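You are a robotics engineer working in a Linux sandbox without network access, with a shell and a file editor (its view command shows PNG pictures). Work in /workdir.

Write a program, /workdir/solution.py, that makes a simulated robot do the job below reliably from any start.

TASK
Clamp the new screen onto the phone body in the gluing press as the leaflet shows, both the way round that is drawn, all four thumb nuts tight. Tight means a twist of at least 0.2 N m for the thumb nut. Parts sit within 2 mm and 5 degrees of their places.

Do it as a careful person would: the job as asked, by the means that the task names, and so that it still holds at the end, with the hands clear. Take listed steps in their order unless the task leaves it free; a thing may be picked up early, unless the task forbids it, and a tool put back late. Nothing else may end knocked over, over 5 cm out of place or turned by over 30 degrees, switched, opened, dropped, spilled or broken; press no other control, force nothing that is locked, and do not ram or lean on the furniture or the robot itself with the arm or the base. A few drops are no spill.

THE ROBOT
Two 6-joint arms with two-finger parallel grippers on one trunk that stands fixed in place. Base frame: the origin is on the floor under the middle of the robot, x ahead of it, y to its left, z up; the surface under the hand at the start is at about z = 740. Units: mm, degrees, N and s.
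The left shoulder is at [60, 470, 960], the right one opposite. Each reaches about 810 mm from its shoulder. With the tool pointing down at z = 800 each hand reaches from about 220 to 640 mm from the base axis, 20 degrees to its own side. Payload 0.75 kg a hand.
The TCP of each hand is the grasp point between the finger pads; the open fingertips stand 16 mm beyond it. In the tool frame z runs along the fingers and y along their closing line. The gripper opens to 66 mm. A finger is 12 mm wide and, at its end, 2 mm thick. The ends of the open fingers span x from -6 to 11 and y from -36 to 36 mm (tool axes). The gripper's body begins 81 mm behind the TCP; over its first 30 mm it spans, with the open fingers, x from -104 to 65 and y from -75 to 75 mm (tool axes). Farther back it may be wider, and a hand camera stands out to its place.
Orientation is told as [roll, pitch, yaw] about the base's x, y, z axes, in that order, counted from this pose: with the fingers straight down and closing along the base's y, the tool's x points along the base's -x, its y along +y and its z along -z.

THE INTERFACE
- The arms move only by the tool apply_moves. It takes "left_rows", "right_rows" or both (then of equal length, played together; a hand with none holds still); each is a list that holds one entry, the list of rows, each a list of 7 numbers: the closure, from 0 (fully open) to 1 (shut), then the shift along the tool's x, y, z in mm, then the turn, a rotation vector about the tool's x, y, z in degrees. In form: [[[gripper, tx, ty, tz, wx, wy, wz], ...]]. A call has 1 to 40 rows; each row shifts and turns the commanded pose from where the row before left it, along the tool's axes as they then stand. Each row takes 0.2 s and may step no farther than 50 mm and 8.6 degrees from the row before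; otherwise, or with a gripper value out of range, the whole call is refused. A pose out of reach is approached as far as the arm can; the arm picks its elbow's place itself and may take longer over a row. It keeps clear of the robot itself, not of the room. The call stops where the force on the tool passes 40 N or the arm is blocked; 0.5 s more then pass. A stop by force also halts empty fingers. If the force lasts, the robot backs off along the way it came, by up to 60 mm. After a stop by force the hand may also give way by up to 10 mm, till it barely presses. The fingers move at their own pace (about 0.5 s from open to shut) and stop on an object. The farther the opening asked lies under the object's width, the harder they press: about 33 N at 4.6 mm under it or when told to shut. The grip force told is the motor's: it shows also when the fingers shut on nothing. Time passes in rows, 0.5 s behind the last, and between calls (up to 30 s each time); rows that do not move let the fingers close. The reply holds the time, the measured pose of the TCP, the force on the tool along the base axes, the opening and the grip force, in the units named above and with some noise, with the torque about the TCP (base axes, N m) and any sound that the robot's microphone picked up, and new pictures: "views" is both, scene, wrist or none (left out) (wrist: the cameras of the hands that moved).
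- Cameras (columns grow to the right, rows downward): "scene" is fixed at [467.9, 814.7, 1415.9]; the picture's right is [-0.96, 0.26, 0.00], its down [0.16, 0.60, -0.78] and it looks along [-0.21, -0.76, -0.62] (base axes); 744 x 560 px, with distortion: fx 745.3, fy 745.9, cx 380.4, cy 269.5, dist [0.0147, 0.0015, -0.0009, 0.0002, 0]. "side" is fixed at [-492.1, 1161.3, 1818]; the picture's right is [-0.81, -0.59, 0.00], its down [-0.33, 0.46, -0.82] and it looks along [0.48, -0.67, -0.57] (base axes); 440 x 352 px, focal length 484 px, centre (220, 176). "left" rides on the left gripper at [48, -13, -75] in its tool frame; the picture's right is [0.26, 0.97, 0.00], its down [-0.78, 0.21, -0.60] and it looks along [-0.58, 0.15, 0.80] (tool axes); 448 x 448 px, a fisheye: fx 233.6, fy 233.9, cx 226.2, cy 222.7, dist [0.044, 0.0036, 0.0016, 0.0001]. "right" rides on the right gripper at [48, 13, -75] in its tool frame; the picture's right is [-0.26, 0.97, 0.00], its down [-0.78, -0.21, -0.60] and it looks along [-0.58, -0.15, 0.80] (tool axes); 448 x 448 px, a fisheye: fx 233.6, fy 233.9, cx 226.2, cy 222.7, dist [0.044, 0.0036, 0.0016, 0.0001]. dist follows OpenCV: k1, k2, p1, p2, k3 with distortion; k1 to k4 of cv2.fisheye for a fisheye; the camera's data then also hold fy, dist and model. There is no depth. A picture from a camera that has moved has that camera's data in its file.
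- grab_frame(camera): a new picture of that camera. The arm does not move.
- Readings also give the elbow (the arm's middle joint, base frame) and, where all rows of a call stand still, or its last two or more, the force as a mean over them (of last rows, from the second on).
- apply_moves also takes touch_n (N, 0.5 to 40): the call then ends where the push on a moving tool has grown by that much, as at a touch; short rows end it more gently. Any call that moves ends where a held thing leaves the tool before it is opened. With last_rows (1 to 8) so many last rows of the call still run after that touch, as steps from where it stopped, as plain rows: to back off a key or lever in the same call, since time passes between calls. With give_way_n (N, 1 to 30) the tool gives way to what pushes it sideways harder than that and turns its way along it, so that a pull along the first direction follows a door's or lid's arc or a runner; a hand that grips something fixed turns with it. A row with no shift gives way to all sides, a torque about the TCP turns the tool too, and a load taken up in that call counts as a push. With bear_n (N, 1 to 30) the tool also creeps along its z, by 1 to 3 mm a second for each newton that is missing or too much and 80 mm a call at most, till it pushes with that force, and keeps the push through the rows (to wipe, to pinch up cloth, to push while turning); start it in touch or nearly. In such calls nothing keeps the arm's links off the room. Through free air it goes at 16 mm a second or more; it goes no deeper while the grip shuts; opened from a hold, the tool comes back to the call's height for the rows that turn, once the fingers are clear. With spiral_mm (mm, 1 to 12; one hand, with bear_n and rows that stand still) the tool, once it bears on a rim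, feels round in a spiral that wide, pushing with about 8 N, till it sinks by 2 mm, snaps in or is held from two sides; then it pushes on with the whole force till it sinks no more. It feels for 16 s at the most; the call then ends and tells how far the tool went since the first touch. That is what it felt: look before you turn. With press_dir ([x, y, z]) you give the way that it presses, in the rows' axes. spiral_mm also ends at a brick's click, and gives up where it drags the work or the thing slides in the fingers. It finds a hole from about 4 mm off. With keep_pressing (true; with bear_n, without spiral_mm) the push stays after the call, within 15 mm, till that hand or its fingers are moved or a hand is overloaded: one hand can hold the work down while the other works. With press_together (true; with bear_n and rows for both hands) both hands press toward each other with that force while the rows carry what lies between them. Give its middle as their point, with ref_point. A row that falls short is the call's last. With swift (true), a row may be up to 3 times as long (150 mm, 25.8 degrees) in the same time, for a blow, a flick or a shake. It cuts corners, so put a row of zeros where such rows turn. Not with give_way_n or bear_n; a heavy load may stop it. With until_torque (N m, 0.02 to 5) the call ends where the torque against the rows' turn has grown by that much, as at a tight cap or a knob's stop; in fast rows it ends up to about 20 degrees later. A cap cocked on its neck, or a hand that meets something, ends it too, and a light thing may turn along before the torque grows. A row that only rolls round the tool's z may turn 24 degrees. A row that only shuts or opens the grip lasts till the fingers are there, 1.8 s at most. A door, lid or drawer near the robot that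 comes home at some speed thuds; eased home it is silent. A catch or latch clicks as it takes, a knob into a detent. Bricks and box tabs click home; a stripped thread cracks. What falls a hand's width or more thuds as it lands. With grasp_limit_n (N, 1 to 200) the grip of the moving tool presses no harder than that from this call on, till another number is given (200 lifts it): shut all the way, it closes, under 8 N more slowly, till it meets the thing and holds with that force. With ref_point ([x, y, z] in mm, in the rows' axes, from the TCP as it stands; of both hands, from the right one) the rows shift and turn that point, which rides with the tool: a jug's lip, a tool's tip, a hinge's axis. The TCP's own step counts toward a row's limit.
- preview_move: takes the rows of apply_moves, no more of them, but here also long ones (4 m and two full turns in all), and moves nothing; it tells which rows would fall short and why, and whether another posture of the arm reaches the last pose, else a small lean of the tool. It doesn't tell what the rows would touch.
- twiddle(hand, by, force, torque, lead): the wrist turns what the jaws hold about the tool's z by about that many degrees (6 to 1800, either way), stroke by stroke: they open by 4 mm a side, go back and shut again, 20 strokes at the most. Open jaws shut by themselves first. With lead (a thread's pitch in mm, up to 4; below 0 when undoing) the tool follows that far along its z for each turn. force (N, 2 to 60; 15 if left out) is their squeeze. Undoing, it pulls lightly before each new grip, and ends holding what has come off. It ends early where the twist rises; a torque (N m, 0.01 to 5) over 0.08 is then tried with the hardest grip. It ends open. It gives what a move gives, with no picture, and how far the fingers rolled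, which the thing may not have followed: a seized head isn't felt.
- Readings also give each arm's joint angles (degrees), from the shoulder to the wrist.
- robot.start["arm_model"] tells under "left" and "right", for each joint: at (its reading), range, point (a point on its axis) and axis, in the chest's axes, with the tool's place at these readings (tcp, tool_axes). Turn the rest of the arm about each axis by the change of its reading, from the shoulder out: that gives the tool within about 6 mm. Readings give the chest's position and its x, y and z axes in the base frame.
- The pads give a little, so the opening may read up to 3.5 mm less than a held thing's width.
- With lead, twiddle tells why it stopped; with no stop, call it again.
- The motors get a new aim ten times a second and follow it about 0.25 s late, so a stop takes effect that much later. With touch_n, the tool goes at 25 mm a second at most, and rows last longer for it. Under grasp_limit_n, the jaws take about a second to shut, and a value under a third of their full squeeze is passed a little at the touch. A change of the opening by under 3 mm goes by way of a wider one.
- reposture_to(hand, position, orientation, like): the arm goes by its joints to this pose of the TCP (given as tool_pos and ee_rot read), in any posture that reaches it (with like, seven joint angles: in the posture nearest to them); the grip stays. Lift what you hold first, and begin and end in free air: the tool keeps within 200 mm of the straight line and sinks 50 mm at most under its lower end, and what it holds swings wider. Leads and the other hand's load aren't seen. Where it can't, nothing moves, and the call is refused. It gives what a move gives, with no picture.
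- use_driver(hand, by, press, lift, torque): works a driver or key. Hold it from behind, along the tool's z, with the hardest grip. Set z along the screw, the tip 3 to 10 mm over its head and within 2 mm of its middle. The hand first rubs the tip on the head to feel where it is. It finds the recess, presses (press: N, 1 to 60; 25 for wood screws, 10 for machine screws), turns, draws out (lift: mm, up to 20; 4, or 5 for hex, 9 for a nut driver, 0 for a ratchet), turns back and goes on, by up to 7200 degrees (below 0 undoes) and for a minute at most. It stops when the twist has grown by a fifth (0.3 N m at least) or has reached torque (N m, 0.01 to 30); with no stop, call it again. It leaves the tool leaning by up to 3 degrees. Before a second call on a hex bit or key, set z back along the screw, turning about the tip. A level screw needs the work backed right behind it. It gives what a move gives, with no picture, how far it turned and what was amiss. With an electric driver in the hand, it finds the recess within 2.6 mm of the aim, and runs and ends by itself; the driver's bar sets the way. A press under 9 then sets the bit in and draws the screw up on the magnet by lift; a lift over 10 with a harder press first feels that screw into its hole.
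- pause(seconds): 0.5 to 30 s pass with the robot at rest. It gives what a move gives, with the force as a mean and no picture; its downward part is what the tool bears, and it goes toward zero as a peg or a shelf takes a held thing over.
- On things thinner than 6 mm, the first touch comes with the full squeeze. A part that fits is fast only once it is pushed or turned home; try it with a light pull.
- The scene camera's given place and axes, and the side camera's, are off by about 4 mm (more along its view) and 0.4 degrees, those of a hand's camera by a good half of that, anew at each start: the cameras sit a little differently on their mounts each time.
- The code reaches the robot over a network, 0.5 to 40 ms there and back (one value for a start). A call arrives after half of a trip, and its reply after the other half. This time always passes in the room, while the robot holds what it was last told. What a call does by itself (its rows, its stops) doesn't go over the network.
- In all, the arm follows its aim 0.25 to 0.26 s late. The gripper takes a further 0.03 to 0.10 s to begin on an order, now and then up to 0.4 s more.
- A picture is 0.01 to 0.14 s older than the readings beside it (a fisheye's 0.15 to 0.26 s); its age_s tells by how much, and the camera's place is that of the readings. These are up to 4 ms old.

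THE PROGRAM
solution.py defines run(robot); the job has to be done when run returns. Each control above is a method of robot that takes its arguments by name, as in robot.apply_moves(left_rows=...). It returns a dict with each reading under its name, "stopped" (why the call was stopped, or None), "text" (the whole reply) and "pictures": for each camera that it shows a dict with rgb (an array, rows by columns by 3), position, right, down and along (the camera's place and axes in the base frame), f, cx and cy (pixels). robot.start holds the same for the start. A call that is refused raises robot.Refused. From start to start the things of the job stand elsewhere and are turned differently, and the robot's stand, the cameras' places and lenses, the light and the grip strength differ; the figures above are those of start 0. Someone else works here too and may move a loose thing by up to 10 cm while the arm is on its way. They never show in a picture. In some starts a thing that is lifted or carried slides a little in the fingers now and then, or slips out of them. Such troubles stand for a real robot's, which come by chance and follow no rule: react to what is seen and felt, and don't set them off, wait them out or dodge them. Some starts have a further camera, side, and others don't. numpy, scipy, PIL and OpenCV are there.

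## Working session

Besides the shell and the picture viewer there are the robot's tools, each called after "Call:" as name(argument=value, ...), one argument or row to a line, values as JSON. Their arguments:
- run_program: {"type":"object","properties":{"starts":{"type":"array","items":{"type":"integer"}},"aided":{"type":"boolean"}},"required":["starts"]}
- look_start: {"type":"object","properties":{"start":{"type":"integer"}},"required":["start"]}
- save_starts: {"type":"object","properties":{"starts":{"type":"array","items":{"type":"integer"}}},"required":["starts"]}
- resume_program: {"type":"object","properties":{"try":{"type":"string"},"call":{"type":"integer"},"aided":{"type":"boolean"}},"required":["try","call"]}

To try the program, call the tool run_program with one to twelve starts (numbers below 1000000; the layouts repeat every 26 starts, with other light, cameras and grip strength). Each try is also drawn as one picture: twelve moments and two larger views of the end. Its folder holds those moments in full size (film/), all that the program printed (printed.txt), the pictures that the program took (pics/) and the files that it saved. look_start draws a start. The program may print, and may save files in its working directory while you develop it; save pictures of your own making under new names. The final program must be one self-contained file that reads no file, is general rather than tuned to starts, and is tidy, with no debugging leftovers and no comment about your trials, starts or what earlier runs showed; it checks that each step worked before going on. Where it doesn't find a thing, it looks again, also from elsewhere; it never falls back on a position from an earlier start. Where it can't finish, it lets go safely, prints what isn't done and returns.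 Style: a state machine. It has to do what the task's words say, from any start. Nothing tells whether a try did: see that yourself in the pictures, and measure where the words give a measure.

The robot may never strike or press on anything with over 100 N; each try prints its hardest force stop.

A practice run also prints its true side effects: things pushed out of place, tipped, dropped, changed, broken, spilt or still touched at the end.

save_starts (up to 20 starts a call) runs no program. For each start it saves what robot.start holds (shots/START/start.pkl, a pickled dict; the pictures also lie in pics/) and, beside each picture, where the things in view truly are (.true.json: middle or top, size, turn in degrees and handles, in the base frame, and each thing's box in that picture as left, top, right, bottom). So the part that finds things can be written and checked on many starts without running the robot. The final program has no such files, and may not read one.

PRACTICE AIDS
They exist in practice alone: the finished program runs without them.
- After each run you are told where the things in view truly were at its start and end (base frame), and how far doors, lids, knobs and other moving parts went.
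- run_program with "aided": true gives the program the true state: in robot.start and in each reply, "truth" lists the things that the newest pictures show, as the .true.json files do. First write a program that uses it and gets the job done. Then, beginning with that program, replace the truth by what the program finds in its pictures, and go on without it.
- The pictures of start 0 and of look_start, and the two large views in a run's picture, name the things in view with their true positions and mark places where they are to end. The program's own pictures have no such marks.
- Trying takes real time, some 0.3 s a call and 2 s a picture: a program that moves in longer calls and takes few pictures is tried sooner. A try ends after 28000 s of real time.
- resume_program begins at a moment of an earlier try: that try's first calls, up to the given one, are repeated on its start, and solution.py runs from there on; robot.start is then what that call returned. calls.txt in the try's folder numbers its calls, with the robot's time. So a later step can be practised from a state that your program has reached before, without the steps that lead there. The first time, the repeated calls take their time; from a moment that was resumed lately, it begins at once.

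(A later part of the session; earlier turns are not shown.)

View /workdir/v/s.png

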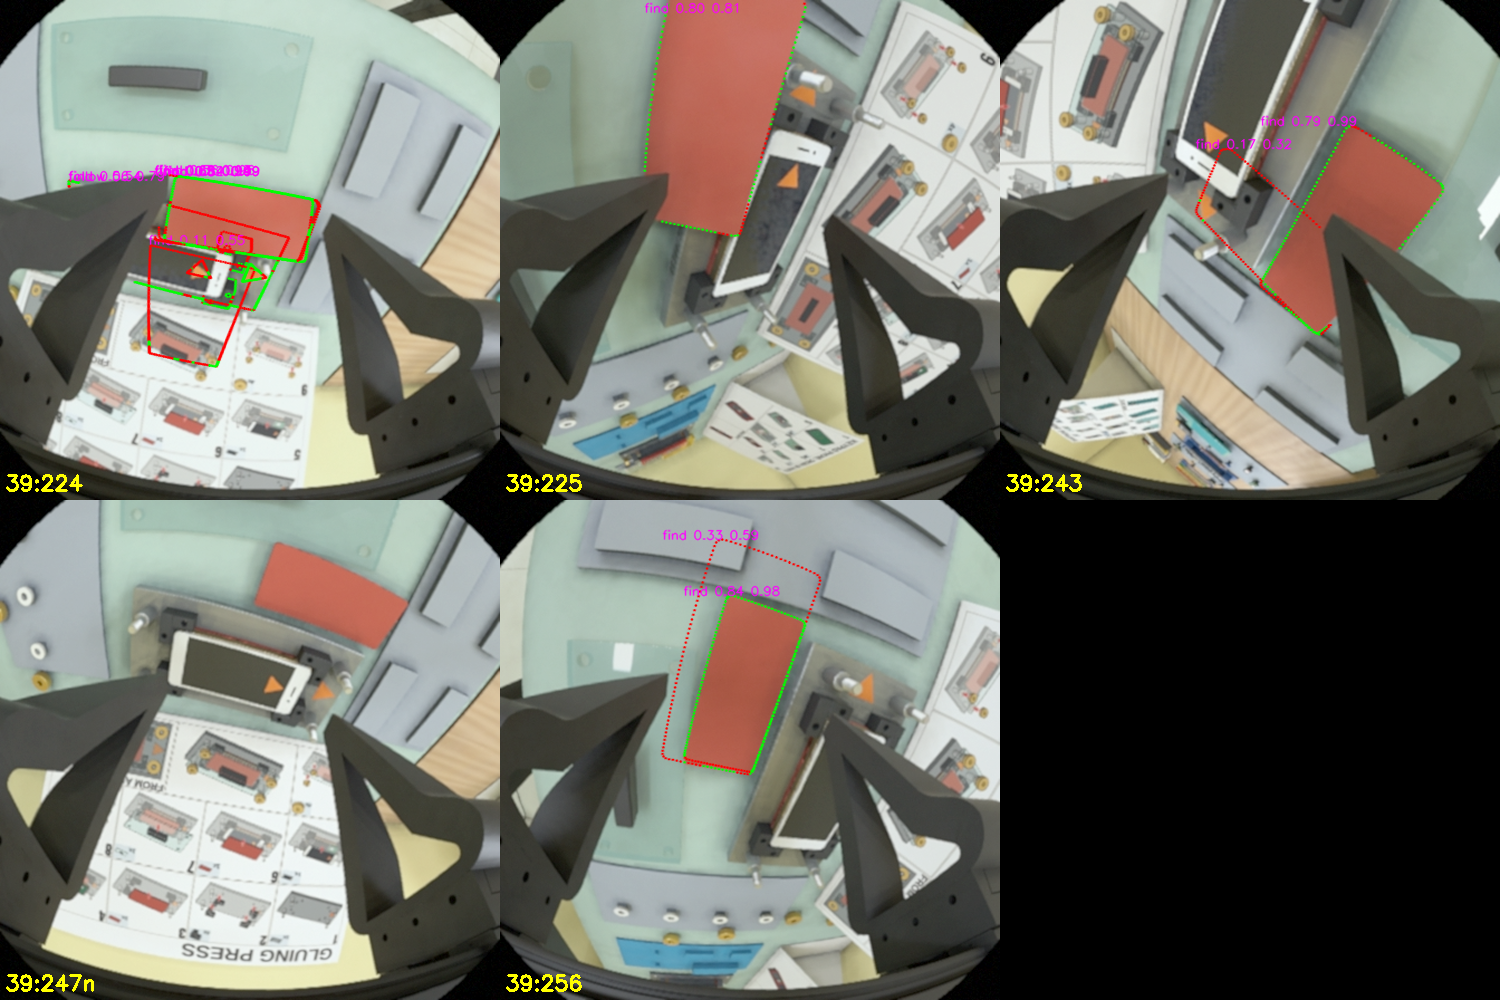

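```bash
cd /workdir && ls && wc -l src/*.py && cat build.sh && cat t89.py
```

```text
build.sh
cam.py
dev.py
e1.py
e2.py
e3.py
e4.py
e5.py
e6.py
exp.py
exp_body.py
exp_ik.py
exp_nut.py
fit5.pkl
fit6.pkl
fw.py
lib
mkres.py
mont.py
pics
plot.py
replay.py
res.py
runs
seg.py
shots
show.py
show2.py
solution.py
src
st.py
start0
subs.py
t1.py
t10.py
t100.py
t101.py
t102.py
t103.py
t104.py
t105.py
t11.py
t12.py
t13.py
t14.py
t15.py
t16.py
t17.py
t18.py
t19.py
t2.py
t20.py
t21.py
t22.py
t23.py
t24.py
t25.py
t26.py
t27.py
t28.py
t29.py
t3.py
t30.py
t31.py
t32.py
t33.py
t34.py
t35.py
t36.py
t37.py
t38.py
t39.py
t4.py
t40.py
t41.py
t42.py
t43.py
t44.py
t45.py
t46.py
t47.py
t48.py
t49.py
t5.py
t50.py
t51.py
t52.py
t53.py
t54.py
t55.py
t56.py
t57.py
t58.py
t59.py
t6.py
t60.py
t61.py
t62.py
t63.py
t64.py
t65.py
t66.py
t67.py
t68.py
t69.py
t7.py
t70.py
t71.py
t72.py
t73.py
t74.py
t75.py
t76.py
t77.py
t78.py
t79.py
t8.py
t80.py
t81.py
t82.py
t83.py
t84.py
t85.py
t86.py
t87.py
t88.py
t89.py
t9.py
t90.py
t91.py
t92.py
t93.py
t94.py
t95.py
t96.py
t97.py
t98.py
t99.py
v
w17.pkl
z.py
   205 src/a_geometry.py
   206 src/b_view.py
    92 src/c_shapes.py
    93 src/d_world.py
   166 src/e_kinds.py
   288 src/f_find.py
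   210 src/g_arm.py
   132 src/h_plan.py
   640 src/i_job.py
  2032 total
#!/bin/bash
# build.sh [experiment files]: dev build; build.sh final: strips dev lines
cd /workdir
if [ "$1" = final ]; then cat src/[a-z]_*.py | grep -v '# DEV' > solution.py
else (cat src/[a-z]_*.py; echo; echo "_ALL_STEPS = STEPS"; [ -n "$1" ] && cat "$@"; cat dev.py) > solution.py; fi
python -m pyflakes solution.py 2>/dev/null; python -c "import ast;ast.parse(open('solution.py').read())"
exec(open('fw.py').read())
def why(J,t,side='right'):
    W,B,kind=J.world,J.bench,t.kind
    P=J.planner(t);poses,widths=grasps(kind);poses=t.pose@poses
    q=joints(side,poses)-W.error[side][:6];far=stretch(side,poses);fl=P.floor(kind,t.pose);rows=[]
    for k in range(len(poses)):
        pts=hand_points(gape(widths[k]));h=np.where(P.tight>fl+1,P.tight,0)
        p=carry(poses[k],pts);c_=cells(p);c=p[:,2]-h[c_[:,1],c_[:,0]]
        ok=(far[k]<REACH)&(abs(q[k,3])<100*DEG)&(abs(q[k,5])<165*DEG)&(abs(q[k,4]-65*DEG)<53*DEG)
        if far[k]<REACH+12: rows.append((c.min(),ok,kind.grips[k//len(LEANS)][2:4],round(LEANS[k%len(LEANS)]/DEG),round(far[k]),(q[k]/DEG).round(),pts[c.argmin()].round(),p[c.argmin()].round()))
    print(t.pose[:3,3],yaw_of(t.pose)/DEG,t.pose[:3,2],fl,[ (l.pose[:2,3].round(),round(yaw_of(l.pose)/DEG,1)) for l in B.leaflets])
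    for r in sorted(rows,key=lambda r:-r[0])[:8]: print('  %.1f'%r[0],*r[1:])
if __name__=='__main__':
    J=job_at('019_start22',137,'choose');why(J,[t for t in J.bench.loose if t.kind is BLOCK][0])
    J=job_at('019_start22',12,'choose');why(J,max([t for t in J.bench.loose if t.kind is BLOCK],key=lambda t:t.pose[0,3]))
```

```bash
cd /workdir && cat src/e_kinds.py && cat src/h_plan.py
```

```text
# ---------------------------------------------------------------- the things of the job

@dataclass(eq=False)
class Kind:
    """A kind of thing: its looks, the coloured patch that gives it away, and how it is gripped."""
    name: str
    shapes: tuple
    tint: str
    area: tuple             # the patch's least and greatest area
    period: float           # the turn after which the thing looks the same; 0 if it is round
    rest: float             # the likeliest height of its underside
    gate: float = 0.0       # the height in the press at which it meets what guides it
    grips: tuple = ()       # x, y and the tool's yaw (degrees) in the thing's frame, the width, and a cost
    band: tuple = (0, 0)    # the heights on the thing between which the fingertips hold it
    squeeze: float = 200.0  # the hardest that the fingers may press it (N)
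    pieces: list = None
    patch: list = None

    def __post_init__(self):
        self.pieces = self.pieces or [piece for shape in self.shapes for piece in shape.pieces]
        self.patch = self.patch or self.pieces
        self.corners = np.vstack(self.pieces)
        self.mark = np.vstack(self.patch).mean(0)
        self.radius = np.hypot(*self.corners[:, :2].T).max()
        self.small = bool(self.radius < 30)

    def __call__(self, eye):
        return Edges.join([shape(eye) for shape in self.shapes])

    def alike(self):
        """The turns that leave the thing as it was."""
        return [pose(rz(a)) for a in np.arange(0, 2 * np.pi - 0.01, self.period or 15 * DEG)]


def arrow(tip, foot, half, z):
    return np.array([(tip, 0, z), (foot, -half, z), (foot, half, z)], float)


def across(width, spots=(0, -14, 14, -26, 26)):
    return tuple((x, 0, yaw, width, abs(x) / 7) for x in spots for yaw in (0, 180))


def all_round(width, diagonal=0):
    """Grips of a round thing; the diagonal ones cost more if it rests on a square post."""
    return tuple((0, 0, yaw, width, diagonal * (20 < yaw % 90 < 70)) for yaw in range(0, 360, 15))


QUARTERS = ((1, 1), (-1, 1), (-1, -1), (1, -1))
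STUDS = [(92.0 * sx, 34.3 * sy) for sx, sy in QUARTERS]
BASE_TOP, PIN_TOP, BLOCK_TOP, STUD_TOP = 14.0, 22.5, 30.8, 54.7
POSTS = [prism(ring(r, BASE_TOP, 8, stud), top - BASE_TOP) for stud in STUDS for r, top in ((6.5, 34), (4, STUD_TOP))]
STUD_ENDS = [prism(ring(4, 46, 8, stud), STUD_TOP - 46) for stud in STUDS]
NUT_WIDTH, PITCH = 26.5, 1.25
ASKEW = 8.0     # the cost of a grip that turns the thing as it closes, and so serves only to draw it out
BASE_ARROW, SCREEN_ARROW = arrow(-106.6, -84, 13.25, BASE_TOP), arrow(-46.7, -30.1, 10.05, 3)
BASE_RIM, BASE_MARK = drawn(oblong(220, 110, BASE_TOP), 2.5, (0, 0.6, 0)), drawn(BASE_ARROW, 1.5, (0, 0.15, 0))
LEG = np.array([(x, y, z) for x, z in ((0, 0), (13.1, 0), (13.1, 16.8), (1.7, 16.8), (0, 14.6)) for y in (-16, 13.1)])
BOARD = oblong(31.9, 46.9, 8, centre=(-41.3, 0))
HANDLE = prism(oblong(68, 15, 8), 23.5)
WASHER_RIM, WASHER_HOLE = drawn(ring(10, 3.8, 32), 2, (-0.25, 0.3, -0.1)), drawn(ring(4.4, 3.8, 16), 2, (0.25, -0.3, 0.1))

PRESS = Kind(
    "press", (flat(BASE_RIM, BASE_MARK),), "orange", (60, 520), 2 * np.pi, TABLE,
    pieces=[prism(oblong(220, 110, 0), BASE_TOP)] + POSTS, patch=[BASE_ARROW])
BLOCK = Kind(
    "corner block", (Shape([LEG, LEG[:, [1, 0, 2]]], 1.2, (0.5, 0, 0),
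                           [drawn(ring(2.7, 16.8, 12, hole), 2, (0.6, 0, 0)) for hole in ((8, -8), (-8, 8))]),),
    "black", (330, 1700), 2 * np.pi, 744, PIN_TOP, band=(4, 16.8),
    grips=tuple((x, y, yaw + flip + skew, width, ASKEW * (skew != 0))
                for skew in (0, -15, 15) for flip in (0, 180) for x, y, yaw, width in (
        (6.55, -1.45, 0, 29.1), (-1.45, 6.55, 90, 29.1), (6.55, -10, 90, 13.1), (-10, 6.55, 0, 13.1))))
PAD = Kind(
    "silicone pad", (Shape([prism(oblong(126.4, 58.3, 0, 3.5), 5)], 2.5, (0, 0.1, -0.05)),),
    "red", (3000, 11000), np.pi, 751, BLOCK_TOP, across(58), (0.5, 5))
BODY = Kind(
    "phone body", (Shape([prism(oblong(126.8, 58.4, 0, 5), 8)], 2.5, (0, 0.12, -0.1),
                         [drawn(BOARD, 2.5, (0, -0.15, 0)), drawn(oblong(60.5, 45.1, 8, centre=(9.05, 0)), 2.5, (0.4, 0, 0)),
                          drawn(oblong(13.8, 46.9, 8, centre=(50.4, 0)), 2.5, (0.4, 0, 0))]),),
    "green", (500, 2000), 2 * np.pi, 751, BLOCK_TOP, across(58), (1.5, 8), patch=[BOARD])
SCREEN = Kind(
    "screen", (Shape([prism(oblong(126, 58.1, 0, 5.5), 3)], 2.5, (-0.2, 0, 0),
                     [drawn(oblong(98.9, 52.3, 3, centre=(0.8, 0)), 2.5, (0.15, 0, 0)),
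                      drawn(SCREEN_ARROW, 1.5, (-0.2, 0.05, 0))]),),
    "orange", (60, 350), 2 * np.pi, 751, BLOCK_TOP, across(58), (-0.7, 3), patch=[SCREEN_ARROW])
PLATE = Kind(
    "pressure plate", (Shape([prism(oblong(212, 94, 0), 8)], 3, (0.3, -1.0, 0),
                             [drawn(ring(4.6, 8, 10, stud), 3, (-0.3, 1.0, 0)) for stud in STUDS]),
                       Shape([HANDLE], 2, (0.3, 0, 0))),
    "black", (750, 4500), np.pi, 741, STUD_TOP, across(15, (0,)), (13, 31.5), patch=[HANDLE])
WASHER = Kind(
    "washer", (flat(WASHER_RIM, WASHER_HOLE),),
    "white", (150, 520), 0, 749, STUD_TOP, all_round(20, 3), (0, 3.8), 14, pieces=[prism(ring(10, 0), 3.8)])
NUT = Kind(
    "thumb nut", (Shape([prism(ring(13.25, 6), 8.2), prism(ring(7.3, 0, 16), 6)], 1.7, (0, 0.1, -0.1),
                        [drawn(ring(4.3, 14.2, 16), 2, (0.3, 0, 0))]),),
    "brass", (280, 1100), 0, 743, STUD_TOP, all_round(NUT_WIDTH), (3.5, 14.2))
PARTS = (BLOCK, PAD, BODY, SCREEN, PLATE, WASHER, NUT)

# A tipped washer's side is as bright as its face, so that its whole outline shows.
TIPPED_WASHER = replace(WASHER, shapes=(Shape([prism(ring(10, 0, 32), 3.8)], 2, (-0.2, 0.3, -0.1), [WASHER_HOLE]),))
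TIPPED = 20 * DEG


def washer_in_shade(eye):
    """All of a washer's edges that show; between the fingers it may be lighter or darker than its ground."""
    rim, hole = (edges.moved(pose(p=(0, 0, -3.8)), 0) for edges in (WASHER_RIM, WASHER_HOLE))
    sight = hole.point + (eye - hole.point) * 3.8 / eye[2]
    return Edges.join([WASHER_RIM, WASHER_HOLE, rim[((eye - rim.point) * rim.outward).sum(1) > 15],
                       hole[np.hypot(*sight[:, :2].T) < 3.9]]).moved(np.eye(4), (0.35, 0.45, 0.2))


@dataclass(eq=False)
class Thing:
    """A loose part in the room's frame, or a part's place in the press's frame."""
    kind: Kind
    pose: np.ndarray
    merit: float = 0.0
    fallen: bool = False        # it may lie askew, and higher than usual
    misplaced: bool = False     # it is in the press, and was seen not to sit right


# The leaflet's steps, each with its places in the press, whose arrow points along -x.
STEPS = (
    [Thing(BLOCK, pose(rz(k * np.pi / 2), (63.4 * sx, 29.4 * sy, BASE_TOP))) for k, (sx, sy) in enumerate(QUARTERS)],
    [Thing(PAD, pose(p=(0, 0, BASE_TOP)))],
    [Thing(BODY, pose(p=(0, 0, 19)))],
    [Thing(SCREEN, pose(p=(0, 0, 27)))],
    [Thing(PAD, pose(p=(0, 0, 30)))],
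    [Thing(PLATE, pose(p=(0, 0, 35)))],
    [Thing(WASHER, pose(p=(*stud, 43))) for stud in STUDS],
    [Thing(NUT, pose(p=(*stud, 47))) for stud in STUDS],
)


def plate_over_base(eye):
    """The plate's far top edges, where they show against the base."""
    rim = drawn(oblong(212, 94, 8), 4, (0, -0.8, 0))
    behind = rim.point + (rim.point - eye) * 29 / (eye[2] - 8)
    return rim[(np.abs(behind[:, :2]) < (108, 53)).all(1) & (((eye - rim.point) * rim.outward).sum(1) < 0)]


# What shows well of the parts once the plate is on.
UNDER_GLASS = {
    PAD: [flat(drawn(oblong(126.4, 58.3, 5), 4, (0, 0.45, 0)))],
    PLATE: [plate_over_base, Shape([HANDLE], 3, (0.3, 0, 0))],
    WASHER: [Shape(WASHER.pieces, 3, (-0.1, 0.3, -0.25))],
}


def assembly(placed, glass, eye):
    """The press as seen from eye with these parts in it, and with the plate over it at the pose glass, or None."""
    solids = [(None, planes_of(post)) for post in POSTS]
    solids += [(t, planes_of(carry(t.pose, piece))) for t in placed for piece in (t.kind.patch if t.kind is PLATE else t.kind.pieces)]
    parts = [(None, BASE_RIM), (None, BASE_MARK)]
    if glass is None:
        parts += [(t, BLOCK(carry(inv(t.pose), eye))[::2].moved(t.pose)) for t in placed if t.kind is BLOCK]
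    else:
        bare, dimmed = (crossing(planes_of(carry(glass, PLATE.pieces[0])), BASE_RIM.point, eye, margin) for margin in (1.5, -1.5))
        parts = [(None, BASE_RIM[bare < 0]), (None, BASE_RIM[dimmed > 0].moved(np.eye(4), (0, 1.2, 0))),
                 (None, BASE_MARK.moved(np.eye(4), (0, 0.35, 0)))]
        for t in placed:
            parts += [(t, shape(carry(inv(t.pose), eye)).moved(t.pose)) for shape in UNDER_GLASS.get(t.kind, ())]
    return replace(PRESS, shapes=(flat(*(part[np.all([crossing(planes, part.point, eye, 1.0) < 3.5 for t, planes in solids
                                                      if t is None or t is not owner], 0)] for owner, part in parts)),))


# ---------------------------------------------------------------- choosing grasps and ways

NEVER = 1000.0
NOTCH = 7.5 * DEG
LEANS = np.array([0] + [sign * lean for lean in (7, 14, 21, 27, 33, 39, 45, 57, 69) for sign in (1, -1)]) * DEG
STEEP = 50 * DEG    # a grasp that leans more suits only a nut, to draw it out from where it lies


def slab(xs, ys, zs, gap=9):
    axes = [np.linspace(lo, hi, int((hi - lo) / gap) + 2) for lo, hi in (xs, ys)]
    return np.array(list(itertools.product(*axes, zs)))


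def wireframe(pieces, gap):
    """Points along all the edges of convex pieces."""
    return np.vstack([Shape([piece], gap, 0).edges.point for piece in pieces] + list(pieces))


FINGER = np.vstack([wireframe(FINGER_PIECES[:1], 5), wireframe(FINGER_PIECES[1:], 12)])
PALM = np.vstack([slab((-22, 22), (-75, 75), (-78,)), slab((-104, 0), (-28, 28), (-81,)), slab((0, 68), (-32, 32), (-72,)),
                  slab((-125, 70), (-30, 30), (-125,), 30), slab((-22, 22), (-75, 75), (-105,), 25),
                  ring(55, -160, 12), ring(55, -200, 12)])


def hand_points(opening):
    return np.vstack([(FINGER + (0, opening / 2, 0)) * (1, s, 1) for s in (1, -1)] + [PALM])


def gape(width):
    """How far the fingers open round a thing of this width."""
    return min(width + 13, WIDE)


def clearance(heights, poses, points):
    """For each pose, the least height of these points over the map."""
    p = points @ poses[:, :3, :3].transpose(0, 2, 1) + poses[:, None, :3, 3]
    spots = cells(p)
    return (p[..., 2] - heights[spots[..., 1], spots[..., 0]]).min(1)


@functools.lru_cache(None)
def grasps(kind):
    """The tool's pose in the thing's frame for each grip and lean, and the widths."""
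    low, high = kind.band
    poses = []
    for (x, y, yaw, *_), lean in itertools.product(kind.grips, LEANS):
        depth = ((high - low) / 2 - (1 if kind is WASHER else 5) * abs(np.sin(lean))) / np.cos(lean) if abs(lean) < STEEP else 5
        R = rz(yaw * DEG) @ ry(lean) @ DOWN
        poses.append(pose(R, (x, y, (low + high) / 2) - R @ (TIP - (1.5 * (kind is NUT), 0, depth))))
    return np.array(poses), np.repeat([grip[3] for grip in kind.grips], len(LEANS))


class Planner:
    """Judges tool poses against the arms' reach, a map of heights, and the poses where an arm came to grief."""

    def __init__(self, world, heights, mishaps):
        self.world, self.mishaps = world, mishaps
        self.tight, self.roomy = grown(heights, 1), grown(heights, 4)

    def cost(self, side, poses, widths, floor, give=0):
        """What speaks against each of these tool poses: lean, stretch, joints near their ends and lack of room.

        As a last resort, the hand may use up so much (give) of the map's margins.
        """
        cost = np.full(len(poses), np.inf)
        q = joints(side, poses) - self.world.error[side][:6]
        far = stretch(side, poses)
        able = ((far < REACH) & (np.abs(q / DEG - (0, 0, 90, 0, 65, 0)) < (170, 69.5, 85, 100, 53, 165)).all(1)
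                & (np.abs(poses[:, 2, 2]) > np.cos(STEEP)) & ((poses[:, 2, :3] @ PALM.T).min(1) + poses[:, 2, 3] > TABLE))
        for width in np.unique(widths[able]):
            k = np.flatnonzero(able & (widths == width))
            points = hand_points(gape(width))
            tight, roomy = (clearance(np.where(h > floor + 1, h, 0), poses[k], points) for h in (self.tight, self.roomy))
            cramped = np.where(tight < 1 - give, np.inf, (tight < 1) * (25 - 3 * tight) + 1.5 * np.clip(1 - roomy / 10, 0, 1))
            cost[k] = (cramped + (lean_of(poses[k]) / (20 * DEG)) ** 2 + (q[k, 5] / (200 * DEG)) ** 2
                       + np.clip((far[k] - REACH + 20) / 12, 0, 2) ** 2)
        for T in self.mishaps[side]:
            cost += 2 * ((np.hypot(*(poses[:, :2, 3] - T[:2, 3]).T) < 25) & (np.abs(poses[:, :3, :3] - T[:3, :3]).max((1, 2)) < 0.35))
        return cost + np.clip((q[:, [1, 2, 4]] / DEG - (64.5, 128, 25)) / (1.5, 5, -2), 0, None).sum(1)

    def floor(self, kind, T):
        """The height of what a thing at T rests on."""
        low, (column, row) = carry(T, kind.corners)[:, 2].min(), cells(T[:3, 3])
        return self.tight[row, column] if low < self.tight[row, column] < low + 8 else low

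    def reaches(self, kind, T, give=0):
        """The cost of the tool's pose in each grasp of a thing at T, for each arm."""
        poses, widths = grasps(kind)
        return np.array([self.cost(side, T @ poses, widths, self.floor(kind, T), give) for side in HANDS])

    def takes(self, kind, T):
        """The cost of each grasp for picking up a thing at T."""
        steep = np.where(np.abs(LEANS) < STEEP, 0, 3 if kind is NUT else np.inf)
        return self.reaches(kind, T, 6) + np.add.outer([grip[4] for grip in kind.grips], steep).ravel()

    def puts(self, kind, T):
        """The cost of each grasp for setting a thing down at T, turned as suits best."""
        if kind.period:
            return np.min([self.reaches(kind, T @ A) for A in kind.alike()], axis=0)
        costs = self.reaches(kind, T).reshape(2, -1, len(LEANS))
        cramped = 8 / np.maximum(np.isfinite(costs).sum(1), 1) * (kind is NUT)
        return np.tile(costs.min(1) + cramped, len(kind.grips))

    def best_hold(self, side, kind, T, hold, width):
        """The tool pose that sets a held thing down at T, and its cost."""
        poses = np.array([T @ A @ inv(hold) for A in kind.alike()])
        cost = self.cost(side, poses, np.full(len(poses), width), self.floor(kind, T))
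        return poses[cost.argmin()], cost.min()

    def stroke(self, side, T, hold):
        """The longest run of tool poses that turns a nut at T clockwise, each a notch on from the last."""
        poses = np.array([T @ pose(rz(-a)) @ inv(hold) for a in np.arange(0, 2 * np.pi - 0.01, NOTCH)])
        able = np.isfinite(self.cost(side, poses, np.full(len(poses), NUT_WIDTH), TABLE + 47))
        able, poses = (np.roll(v, -joints(side, poses)[:, 5].argmin(), 0) for v in (able, poses))
        runs = [list(run) for ok, run in itertools.groupby(range(len(poses)), able.__getitem__) if ok]
        return poses[max(runs, key=len, default=[])]

    def best_stroke(self, T, at_work):
        """The arm and hold that turn a nut at T farthest for their lean, and that stroke; the arm at work is preferred."""
        holds = [inv(grasp) for grasp in grasps(NUT)[0][:(np.abs(LEANS) < STEEP).sum()]]
        return max(((side, hold, self.stroke(side, T, hold)) for side in HANDS for hold in holds),
                   key=lambda way: (len(way[2]) - 1) * (1.2 if way[0] == at_work else 1) / (1 + (lean_of(way[1]) / (25 * DEG)) ** 2))

    def route(self, side, start, goal, points):
        """Poses that lead up, across and down to the goal with these points of the tool in the clear."""
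        for z in np.arange(min(start[2, 3], goal[2, 3]), 1000, 6):
            a, b = (within_reach(side, shifted(T, max(0, z - T[2, 3]) * UP), REACH + 3) for T in (start, goal))
            if clearance(self.roomy, np.array([a, *way(side, a, b, 24)]), points).min() > 12:
                break
        return [T for T, end in ((a, start), (b, goal)) if T[2, 3] > end[2, 3] + 1] + [goal]
```

```bash
cd /workdir && sed -n 1,330p src/i_job.py
```

```text
# ---------------------------------------------------------------- the job

@dataclass
class Plan:
    """One carry: a thing, the arm and grasp for it, and a place in the press or a spot to take it anew from."""
    cost: float
    thing: Thing
    side: str
    grasp: np.ndarray
    width: float
    place: Thing = None
    spot: np.ndarray = None


class Job:
    """A state machine: each state is a method that returns the next."""
    PARK = {"left": hand_at(280, 380, 960), "right": hand_at(280, -380, 960)}
    RELAY_COST = 6.0
    PATIENCE = 16                   # setbacks in a row before giving up
    SNUG, TIGHT, AIMED = 0.1, 0.27, 0.35    # twists of a nut (N m): run down, tight with a margin, and aimed for

    def __init__(self, robot):
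        self.world = World()
        self.bench = Bench(self.world)
        self.arms = {side: Arm(robot, side, self.world) for side in HANDS}
        self.arm = self.plan = self.hold = self.lost = self.nut = None
        self.parked, self.mishaps, self.shelves = set(), {side: [] for side in HANDS}, []
        self.snug, self.tried, self.tight = [], [], []
        self.press_known = self.hold_clear = False
        self.surveys = self.setbacks = 0

    def run(self):
        state = self.begin
        while state:
            snapshot(self, state)  # DEV
            try:
                state = state()
            except Trouble as trouble:
                note("TROUBLE", trouble, show=True)  # DEV
                self.setbacks += 1
                state = self.recover if self.setbacks < self.PATIENCE + 4 else None
        for step in STEPS:
            left = [place for place in step if place not in (self.tight if place.kind is NUT else self.bench.placed)]
            if left:
                print(f"Not done: {len(left)} x {left[0].kind.name}")

    # ------------------------------------------------------------ helpers

    def open_places(self):
        return next((left for step in STEPS for left in [[p for p in step if p not in self.bench.placed]] if left), [])

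    def planner(self, *but):
        return Planner(self.world, self.bench.heights(but), self.mishaps)

    def travel(self, goal, look=False):
        """Go to a pose over everything that is in the way."""
        arm, points = self.arm, hand_points(max(self.arm.opening, WIDE * (1 - self.arm.closure)))
        if self.hold is not None:
            points = np.vstack([points, carry(self.hold, wireframe(self.plan.thing.kind.pieces, 10))])
        self.parked.discard(arm.side)
        arm.move(*self.planner().route(arm.side, arm.tool, within_reach(arm.side, goal, REACH + 3), points), look=look)
        arm.get_in_step()

    def look_from(self, stand):
        """Go to a stand, drawn up and back as far as what is under it needs, and look for the press."""
        if self.hold is None:
            self.arm.closure = 0.0
        stands = np.array([within_reach(self.arm.side, shifted(stand, (-2 * k, 0, 5 * k)), REACH) for k in range(30)])
        room = clearance(self.planner().roomy, stands, hand_points(WIDE))
        self.travel(stands[np.minimum(room, 15).argmax()], look=True)
        view = self.see() if self.hold is None else self.see_hold()
        return view, self.see_press(view, strays=(0, 4, 12))

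    def use(self, side):
        """Work with this arm from now on; the other keeps out of its way."""
        for other in HANDS:
            if other != side and other not in self.parked:
                self.arm = self.arms[other]
                self.arm.closure = 0.0
                self.travel(self.PARK[other])
                self.parked.add(other)
        self.arm = self.arms.get(side, self.arm)

    def see(self):
        return self.bench.see(self.arm.view())

    def see_press(self, view, placing=None, strays=(0, 4)):
        """Take in where the press stands; placing is a place whose part was just put in."""
        bench, share = self.bench, 0.0
        if self.press_known:
            placed = list(bench.placed.values())
            if placing and placing.kind is PLATE:
                placed.append(placing)
            glass = next((t.pose for t in placed if t.kind is PLATE), None)
            if self.hold is not None and self.plan.thing.kind is PLATE:
                glass = inv(bench.press) @ self.arm.tool @ self.hold
            eye = inv(self.world.expect(view, "press")[0])[:3, 3]
            share = bench.follow(view, "press", assembly(placed, glass, eye), strays)
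        for find in bench.find(view, PRESS)[:1] if share < 0.6 else ():
            if find.fit.share > 0.7 and find.fit.count > 110 and (not share or apart(find.thing.pose, bench.press) > 6):
                bench.adopt(view, "press", find)
                self.press_known = True
                return True
        return share > 0

    def jolt(self, by=1.5):
        """The press stands loose, so any touch may shift it."""
        self.world.doubt("press", spread(by, by, 0, 0, 0, by / 2))

    def gripping(self, width):
        return abs(self.arm.opening - width + 1) < 4.5

    def clamped(self, lying):
        """A thing's pose in the tool's frame once the fingers have centred it from where it lay."""
        off = motion_of(lying @ self.plan.grasp)
        return motion(off * (1, 0, 1, 0.5, 1, 0)) @ inv(self.plan.grasp)

    def overhang(self):
        """How far the fingertips stand below the held thing's underside."""
        tips = np.vstack(fingers(self.arm.opening))
        return -carry(inv(self.hold), tips)[:, 2].min()

    def rolled(self):
        """Whether a held washer sits so askew between the fingers that a push would tip it out."""
        return self.plan.thing.kind is WASHER and abs(self.hold[1, 2]) > np.sin(6.5 * DEG)

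    def see_hold(self):
        """Take in how the thing sits in the fingers, where it may have slid; gives the view without it."""
        view = self.see()
        kind, back = self.plan.thing.kind, inv(self.world.mount[self.arm.side])
        if not self.gripping(self.plan.width):
            raise Trouble(f"the {kind.name} is not in the fingers")
        view.either_way = kind is WASHER
        model, roll = (washer_in_shade, 12) if kind is WASHER else (kind, 1)
        X0, A = back @ self.hold, adjoint(inv(self.hold) @ pose(p=TIP))
        swung = lambda a, b: X0 @ motion(A @ (0, 0, 0, a * DEG, b * DEG, 0))
        fit = view.fit(model, X0, A @ spread(2, 0.5, 1.5, roll / 2, 3, 0.7) @ A.T,
                       view.search(model, [X0], lattice(4.5, 1.5, (-3, 0, 3))), (4, 3, 2, 2))
        if fit.share < 0.7:
            pitches = np.arange(-30, 31, 6) if kind.small else np.arange(-18, 19, 2)
            starts = [swung(a, b) for a in (range(-24, 25, 12) if kind is WASHER else (0,)) for b in pitches]
            slid = view.fit(model, X0, A @ spread(5, 0.5, 3, roll / 2, 10, 0.7) @ A.T,
                            view.search(model, starts, lattice(7.5, 1.5, (-3, 0, 3))), (4, 3, 2, 2))
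            fit = slid if slid.share > fit.share + 0.1 else fit
        trace(view, "hold", kind, fit, motion_of(inv(X0) @ fit.X))  # DEV
        self.hold_clear = fit.share > 0.6
        if fit.share > 0.45:
            self.hold = inv(back) @ fit.X
        view.either_way = False
        return view.without(back @ self.hold, kind.patch if kind is PLATE else kind.pieces)

    # ------------------------------------------------------------ finding and choosing

    def begin(self):
        for side, arm in self.arms.items():
            self.bench.calibrated[side] = self.world.calibrate(arm.view())
            arm.get_in_step()
        return self.survey

    def survey(self):
        """Look over the table with both hands' cameras, from other places each time."""
        bench = self.bench
        self.surveys += 1
        if self.surveys > 3:
            return self.finish
        dx, dy = ((0, 0), (30, 50), (-30, -50))[self.surveys - 1]
        bench.loose = []
        for side, stands in (("left", ((-70, 0, 12), (-200, 0, 0), (-130, 190, 5), (-50, 190, 15))),
                             ("right", ((-70, -70, 15), (-140, -220, 5), (-30, -270, 20)))):
            self.use(side)
            for x, y, lean in stands:
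                x0, y0 = bench.press[:2, 3] if self.press_known else (480, 60)
                view, _ = self.look_from(hand_at(max(x0 + x + dx, 240), y0 + y + dy, 915, lean))
                bench.chart(view, bench.press[:2, 3] if self.press_known else (x0, y0))
                bench.gather(view, PARTS)
                if bench.placed:
                    bench.gather(view, [self.open_places()[0].kind], RAISED[1:])
        wanted = [place.kind for step in STEPS for place in step if place not in bench.placed]
        ranked = sorted(bench.loose, key=lambda thing: 0.6 * bench.overlaps(thing) - thing.merit)
        bench.loose = [thing for kind in PARTS for thing in [t for t in ranked if t.kind is kind][:wanted.count(kind)]]
        note("loose", [(t.kind.name[-5:], t.pose[:3, 3].round().tolist(), round(float(t.merit), 1)) for t in bench.loose])  # DEV
        return self.choose if self.press_known else self.survey

    def spots(self, kind):
        """Where a thing may be set down to be taken anew: on the plate or where it lay, or on a free stand."""
        if not kind.small:
            return [T @ A for shelf, T in self.shelves if shelf is PAD and kind is not PLATE for A in PAD.alike()]
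        beds = [t.pose @ pose(p=(0, 0, 8)) for t in self.bench.loose if t.kind is PLATE]
        beds += [T for shelf, T in self.shelves if shelf is PLATE]
        turns = np.arange(12 if kind.period else 1) * 30 * DEG
        spots = [T @ pose(rz(a), (x, 0, 0)) for T in beds[:1] for x in (-72, 72) for a in turns]
        return [T for T in spots if all(apart(T, t.pose) > 45 for t in self.bench.loose if t.kind.small)]

    def best_plan(self, first=None):
        """Share out the step's things among its places; gives the carry of first, or else the cheapest."""
        places, planner = self.open_places(), self.planner()
        kind = places[0].kind
        poses, widths = grasps(kind)
        steep = np.abs(poses[:, 2, 2]) < np.cos(STEEP)
        things = [thing for thing in self.bench.loose if thing.kind is kind]
        takes = [self.planner(thing).takes(kind, thing.pose) for thing in things]
        askew = np.repeat([grip[4] == ASKEW for grip in kind.grips], len(LEANS))
        puts = [np.where(askew, np.inf, 2 * planner.puts(kind, self.bench.press @ place.pose)) for place in places]
        spots = [(T, planner.puts(kind, T) + self.RELAY_COST, planner.takes(kind, T)) for T in self.spots(kind)]

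        def carry_of(i, j):
            ways = [(takes[i] + puts[j], places[j], None)]
            ways += [(takes[i] + np.where(steep, 2 * self.RELAY_COST, down) + (up + puts[j]).min(), None, T)
                     for T, down, up in spots]
            costs, place, spot = min(ways, key=lambda way: way[0].min())
            arm, k = np.unravel_index(costs.argmin(), costs.shape)
            return Plan(min(costs.min(), NEVER), things[i], HANDS[arm], poses[k], widths[k], place, spot)

        table = [[carry_of(i, j) for j in range(len(places))] for i in range(len(things))]
        costs = [[plan.cost - 2 * NEVER * (plan.thing is first) for plan in row] for row in table]
        plan = min((table[i][j] for i, j in zip(*linear_sum_assignment(costs))), key=lambda p: (p.thing is not first, p.cost))
        note("plan", kind.name, plan.thing.pose[:3, 3], plan.side, "cost %.1f lean %.0f width %.0f" % (plan.cost, lean_of(plan.grasp) / DEG, plan.width), "place" if plan.place else "spot", (plan.place.pose if plan.place else plan.spot)[:2, 3])  # DEV
        return plan

    def choose(self):
        """Pick what comes next: a nut to run down, a part to fetch, or a nut to tighten, crosswise and twice round."""
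        if self.setbacks >= self.PATIENCE:
            return self.finish
        places, nuts = self.open_places(), [STEPS[-1][k] for k in (0, 2, 1, 3)]
        self.nut = next((nut for nut in nuts if nut in self.bench.placed and nut not in self.snug), None)
        if self.nut:
            return self.screw
        if not places:
            self.nut = min((nut for nut in nuts if self.tight.count(nut) < 2), key=self.tried.count, default=None)
            return self.tighten if self.nut else self.finish
        if not any(thing.kind is places[0].kind for thing in self.bench.loose):
            return self.survey
        self.plan = self.best_plan()
        return self.approach if self.plan.cost < NEVER else self.survey

    # ------------------------------------------------------------ carrying a part

    def approach(self):
        """Look at the thing from just above, and plan anew with what is seen."""
        plan, bench = self.plan, self.bench
        thing = plan.thing
        self.use(plan.side)
        self.arm.closure = 1 - gape(plan.width + 6) / WIDE
        self.travel(shifted(thing.pose @ plan.grasp, 50 * UP), look=True)
        for place in self.open_places():
            if apart(thing.pose, bench.press @ place.pose) < 12 and not thing.misplaced and self.accept(place, self.seating(place)):
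                bench.loose.remove(thing)
                return self.choose
        view = self.see()
        find = bench.locate(view, thing)
        if not find:
            self.mishaps[plan.side].append(thing.pose @ plan.grasp)
            bench.loose.remove(thing)
            self.lost = thing
            return self.seek
        bench.adopt(view, "thing", find)
        note("   found off by", self.world.pose["thing"][:3, 3] - thing.pose[:3, 3], "lean %.0f" % (lean_of(self.world.pose["thing"]) / DEG))  # DEV
        if not thing.kind.period:
            self.world.respin("thing", yaw_of(thing.pose) - yaw_of(self.world.pose["thing"]))
        thing.pose = self.world.pose["thing"]
        self.plan = self.best_plan(thing)
        if self.plan.cost >= NEVER:
            raise Trouble(f"the {thing.kind.name} is out of reach")
        if self.plan.side == plan.side:
            return self.grasp
        self.mishaps[plan.side].append(thing.pose @ plan.grasp)
        return self.approach

    def grasp(self):
        """Come down round the thing, close on it and lift it."""
        plan, arm, world = self.plan, self.arm, self.world
        thing, kind = plan.thing, plan.thing.kind
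        goal = lambda: world.pose["thing"] @ plan.grasp
        arm.closure = 1 - gape(plan.width) / WIDE
        above = shifted(goal(), (kind.band[1] - kind.band[0] + 12) * UP)
        if np.linalg.norm(turn_vector(above[:3, :3].T @ arm.tool[:3, :3])) > 20 * DEG:
            self.travel(above, look=True)
        else:
            arm.move(above, look=True)
        tipped = kind is WASHER and lean_of(thing.pose) > TIPPED
        if not self.bench.follow(self.see(), "thing", TIPPED_WASHER if tipped else kind):
            raise Trouble(f"the {kind.name} is not where it was")
        thing.pose = world.pose["thing"]
        stacked = not kind.small and thing.pose[2, 3] > TABLE + 25
        on_post = kind.rest < thing.pose[2, 3] < kind.rest + 12
        deeper = (-0.3 if on_post else 2) if kind is WASHER else -1.5 * stacked
        self.come_round(shifted(goal(), -deeper * UP), 0.8 if stacked else 2)
        lying, height = inv(arm.tool) @ thing.pose, arm.tool[2, 3]
        if kind is WASHER:
            arm.jaws(0, 6)
        arm.jaws(0, kind.squeeze)
        note("   gripped", arm.opening, motion_of(plan.grasp @ lying) / [1, 1, 1, DEG, DEG, DEG])  # DEV
        if not self.gripping(plan.width):
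            raise Trouble(f"the fingers missed the {kind.name}")
        self.hold = self.clamped(lying)
        self.bench.loose.remove(thing)
        arm.rise(28, look=True)
        if arm.tool[2, 3] < height + 8:
            self.hold = None
            raise Trouble(f"the {kind.name} does not come up")
        self.see_hold()
        if not kind.small and not thing.fallen:
            self.shelves.append((kind, thing.pose))
        note("   overhang", self.overhang())  # DEV
        if plan.place and kind is WASHER and self.setbacks < 4 and (not self.hold_clear or self.overhang() > 5.5):
            self.setbacks += 1
            return self.lay_down
        return self.insert if plan.place else self.lay_down

    def come_round(self, goal, too_deep=2):
        """Bring the open fingers down to a grasp, anew if they end too deep or beside it."""
        for _ in range(4):
            self.arm.move(shifted(goal, 8 * UP), speed=60)
            self.arm.aim(goal, TIP, across=1.4, lean=2.0, yaw=2.0)
            self.arm.lower(goal, TIP, push=5)
            miss = self.arm.miss(goal, TIP)
            if miss[2] < too_deep and np.hypot(*miss[:2]) < 2.6:
                break

    def lay_down(self):
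        """Set the thing on a spot or else back where it lay, level or else aslant as it lay, to be taken anew."""
        plan, arm, kind, planner = self.plan, self.arm, self.plan.thing.kind, self.planner()
        lay = plan.thing.pose
        level = pose(rz(yaw_of(lay)), lay[:3, 3])
        spots = [(plan.spot, 0)] * (plan.spot is not None) + [(T, 10) for T in self.spots(kind) * kind.small] + [(level, 40)]
        ways = [(lay @ plan.grasp, NEVER)]
        for (T, extra), (hold, aslant) in itertools.product(spots, ((self.hold, 0), (inv(lay @ plan.grasp) @ level, 15))):
            goal, cost = planner.best_hold(arm.side, kind, T, hold, plan.width)
```

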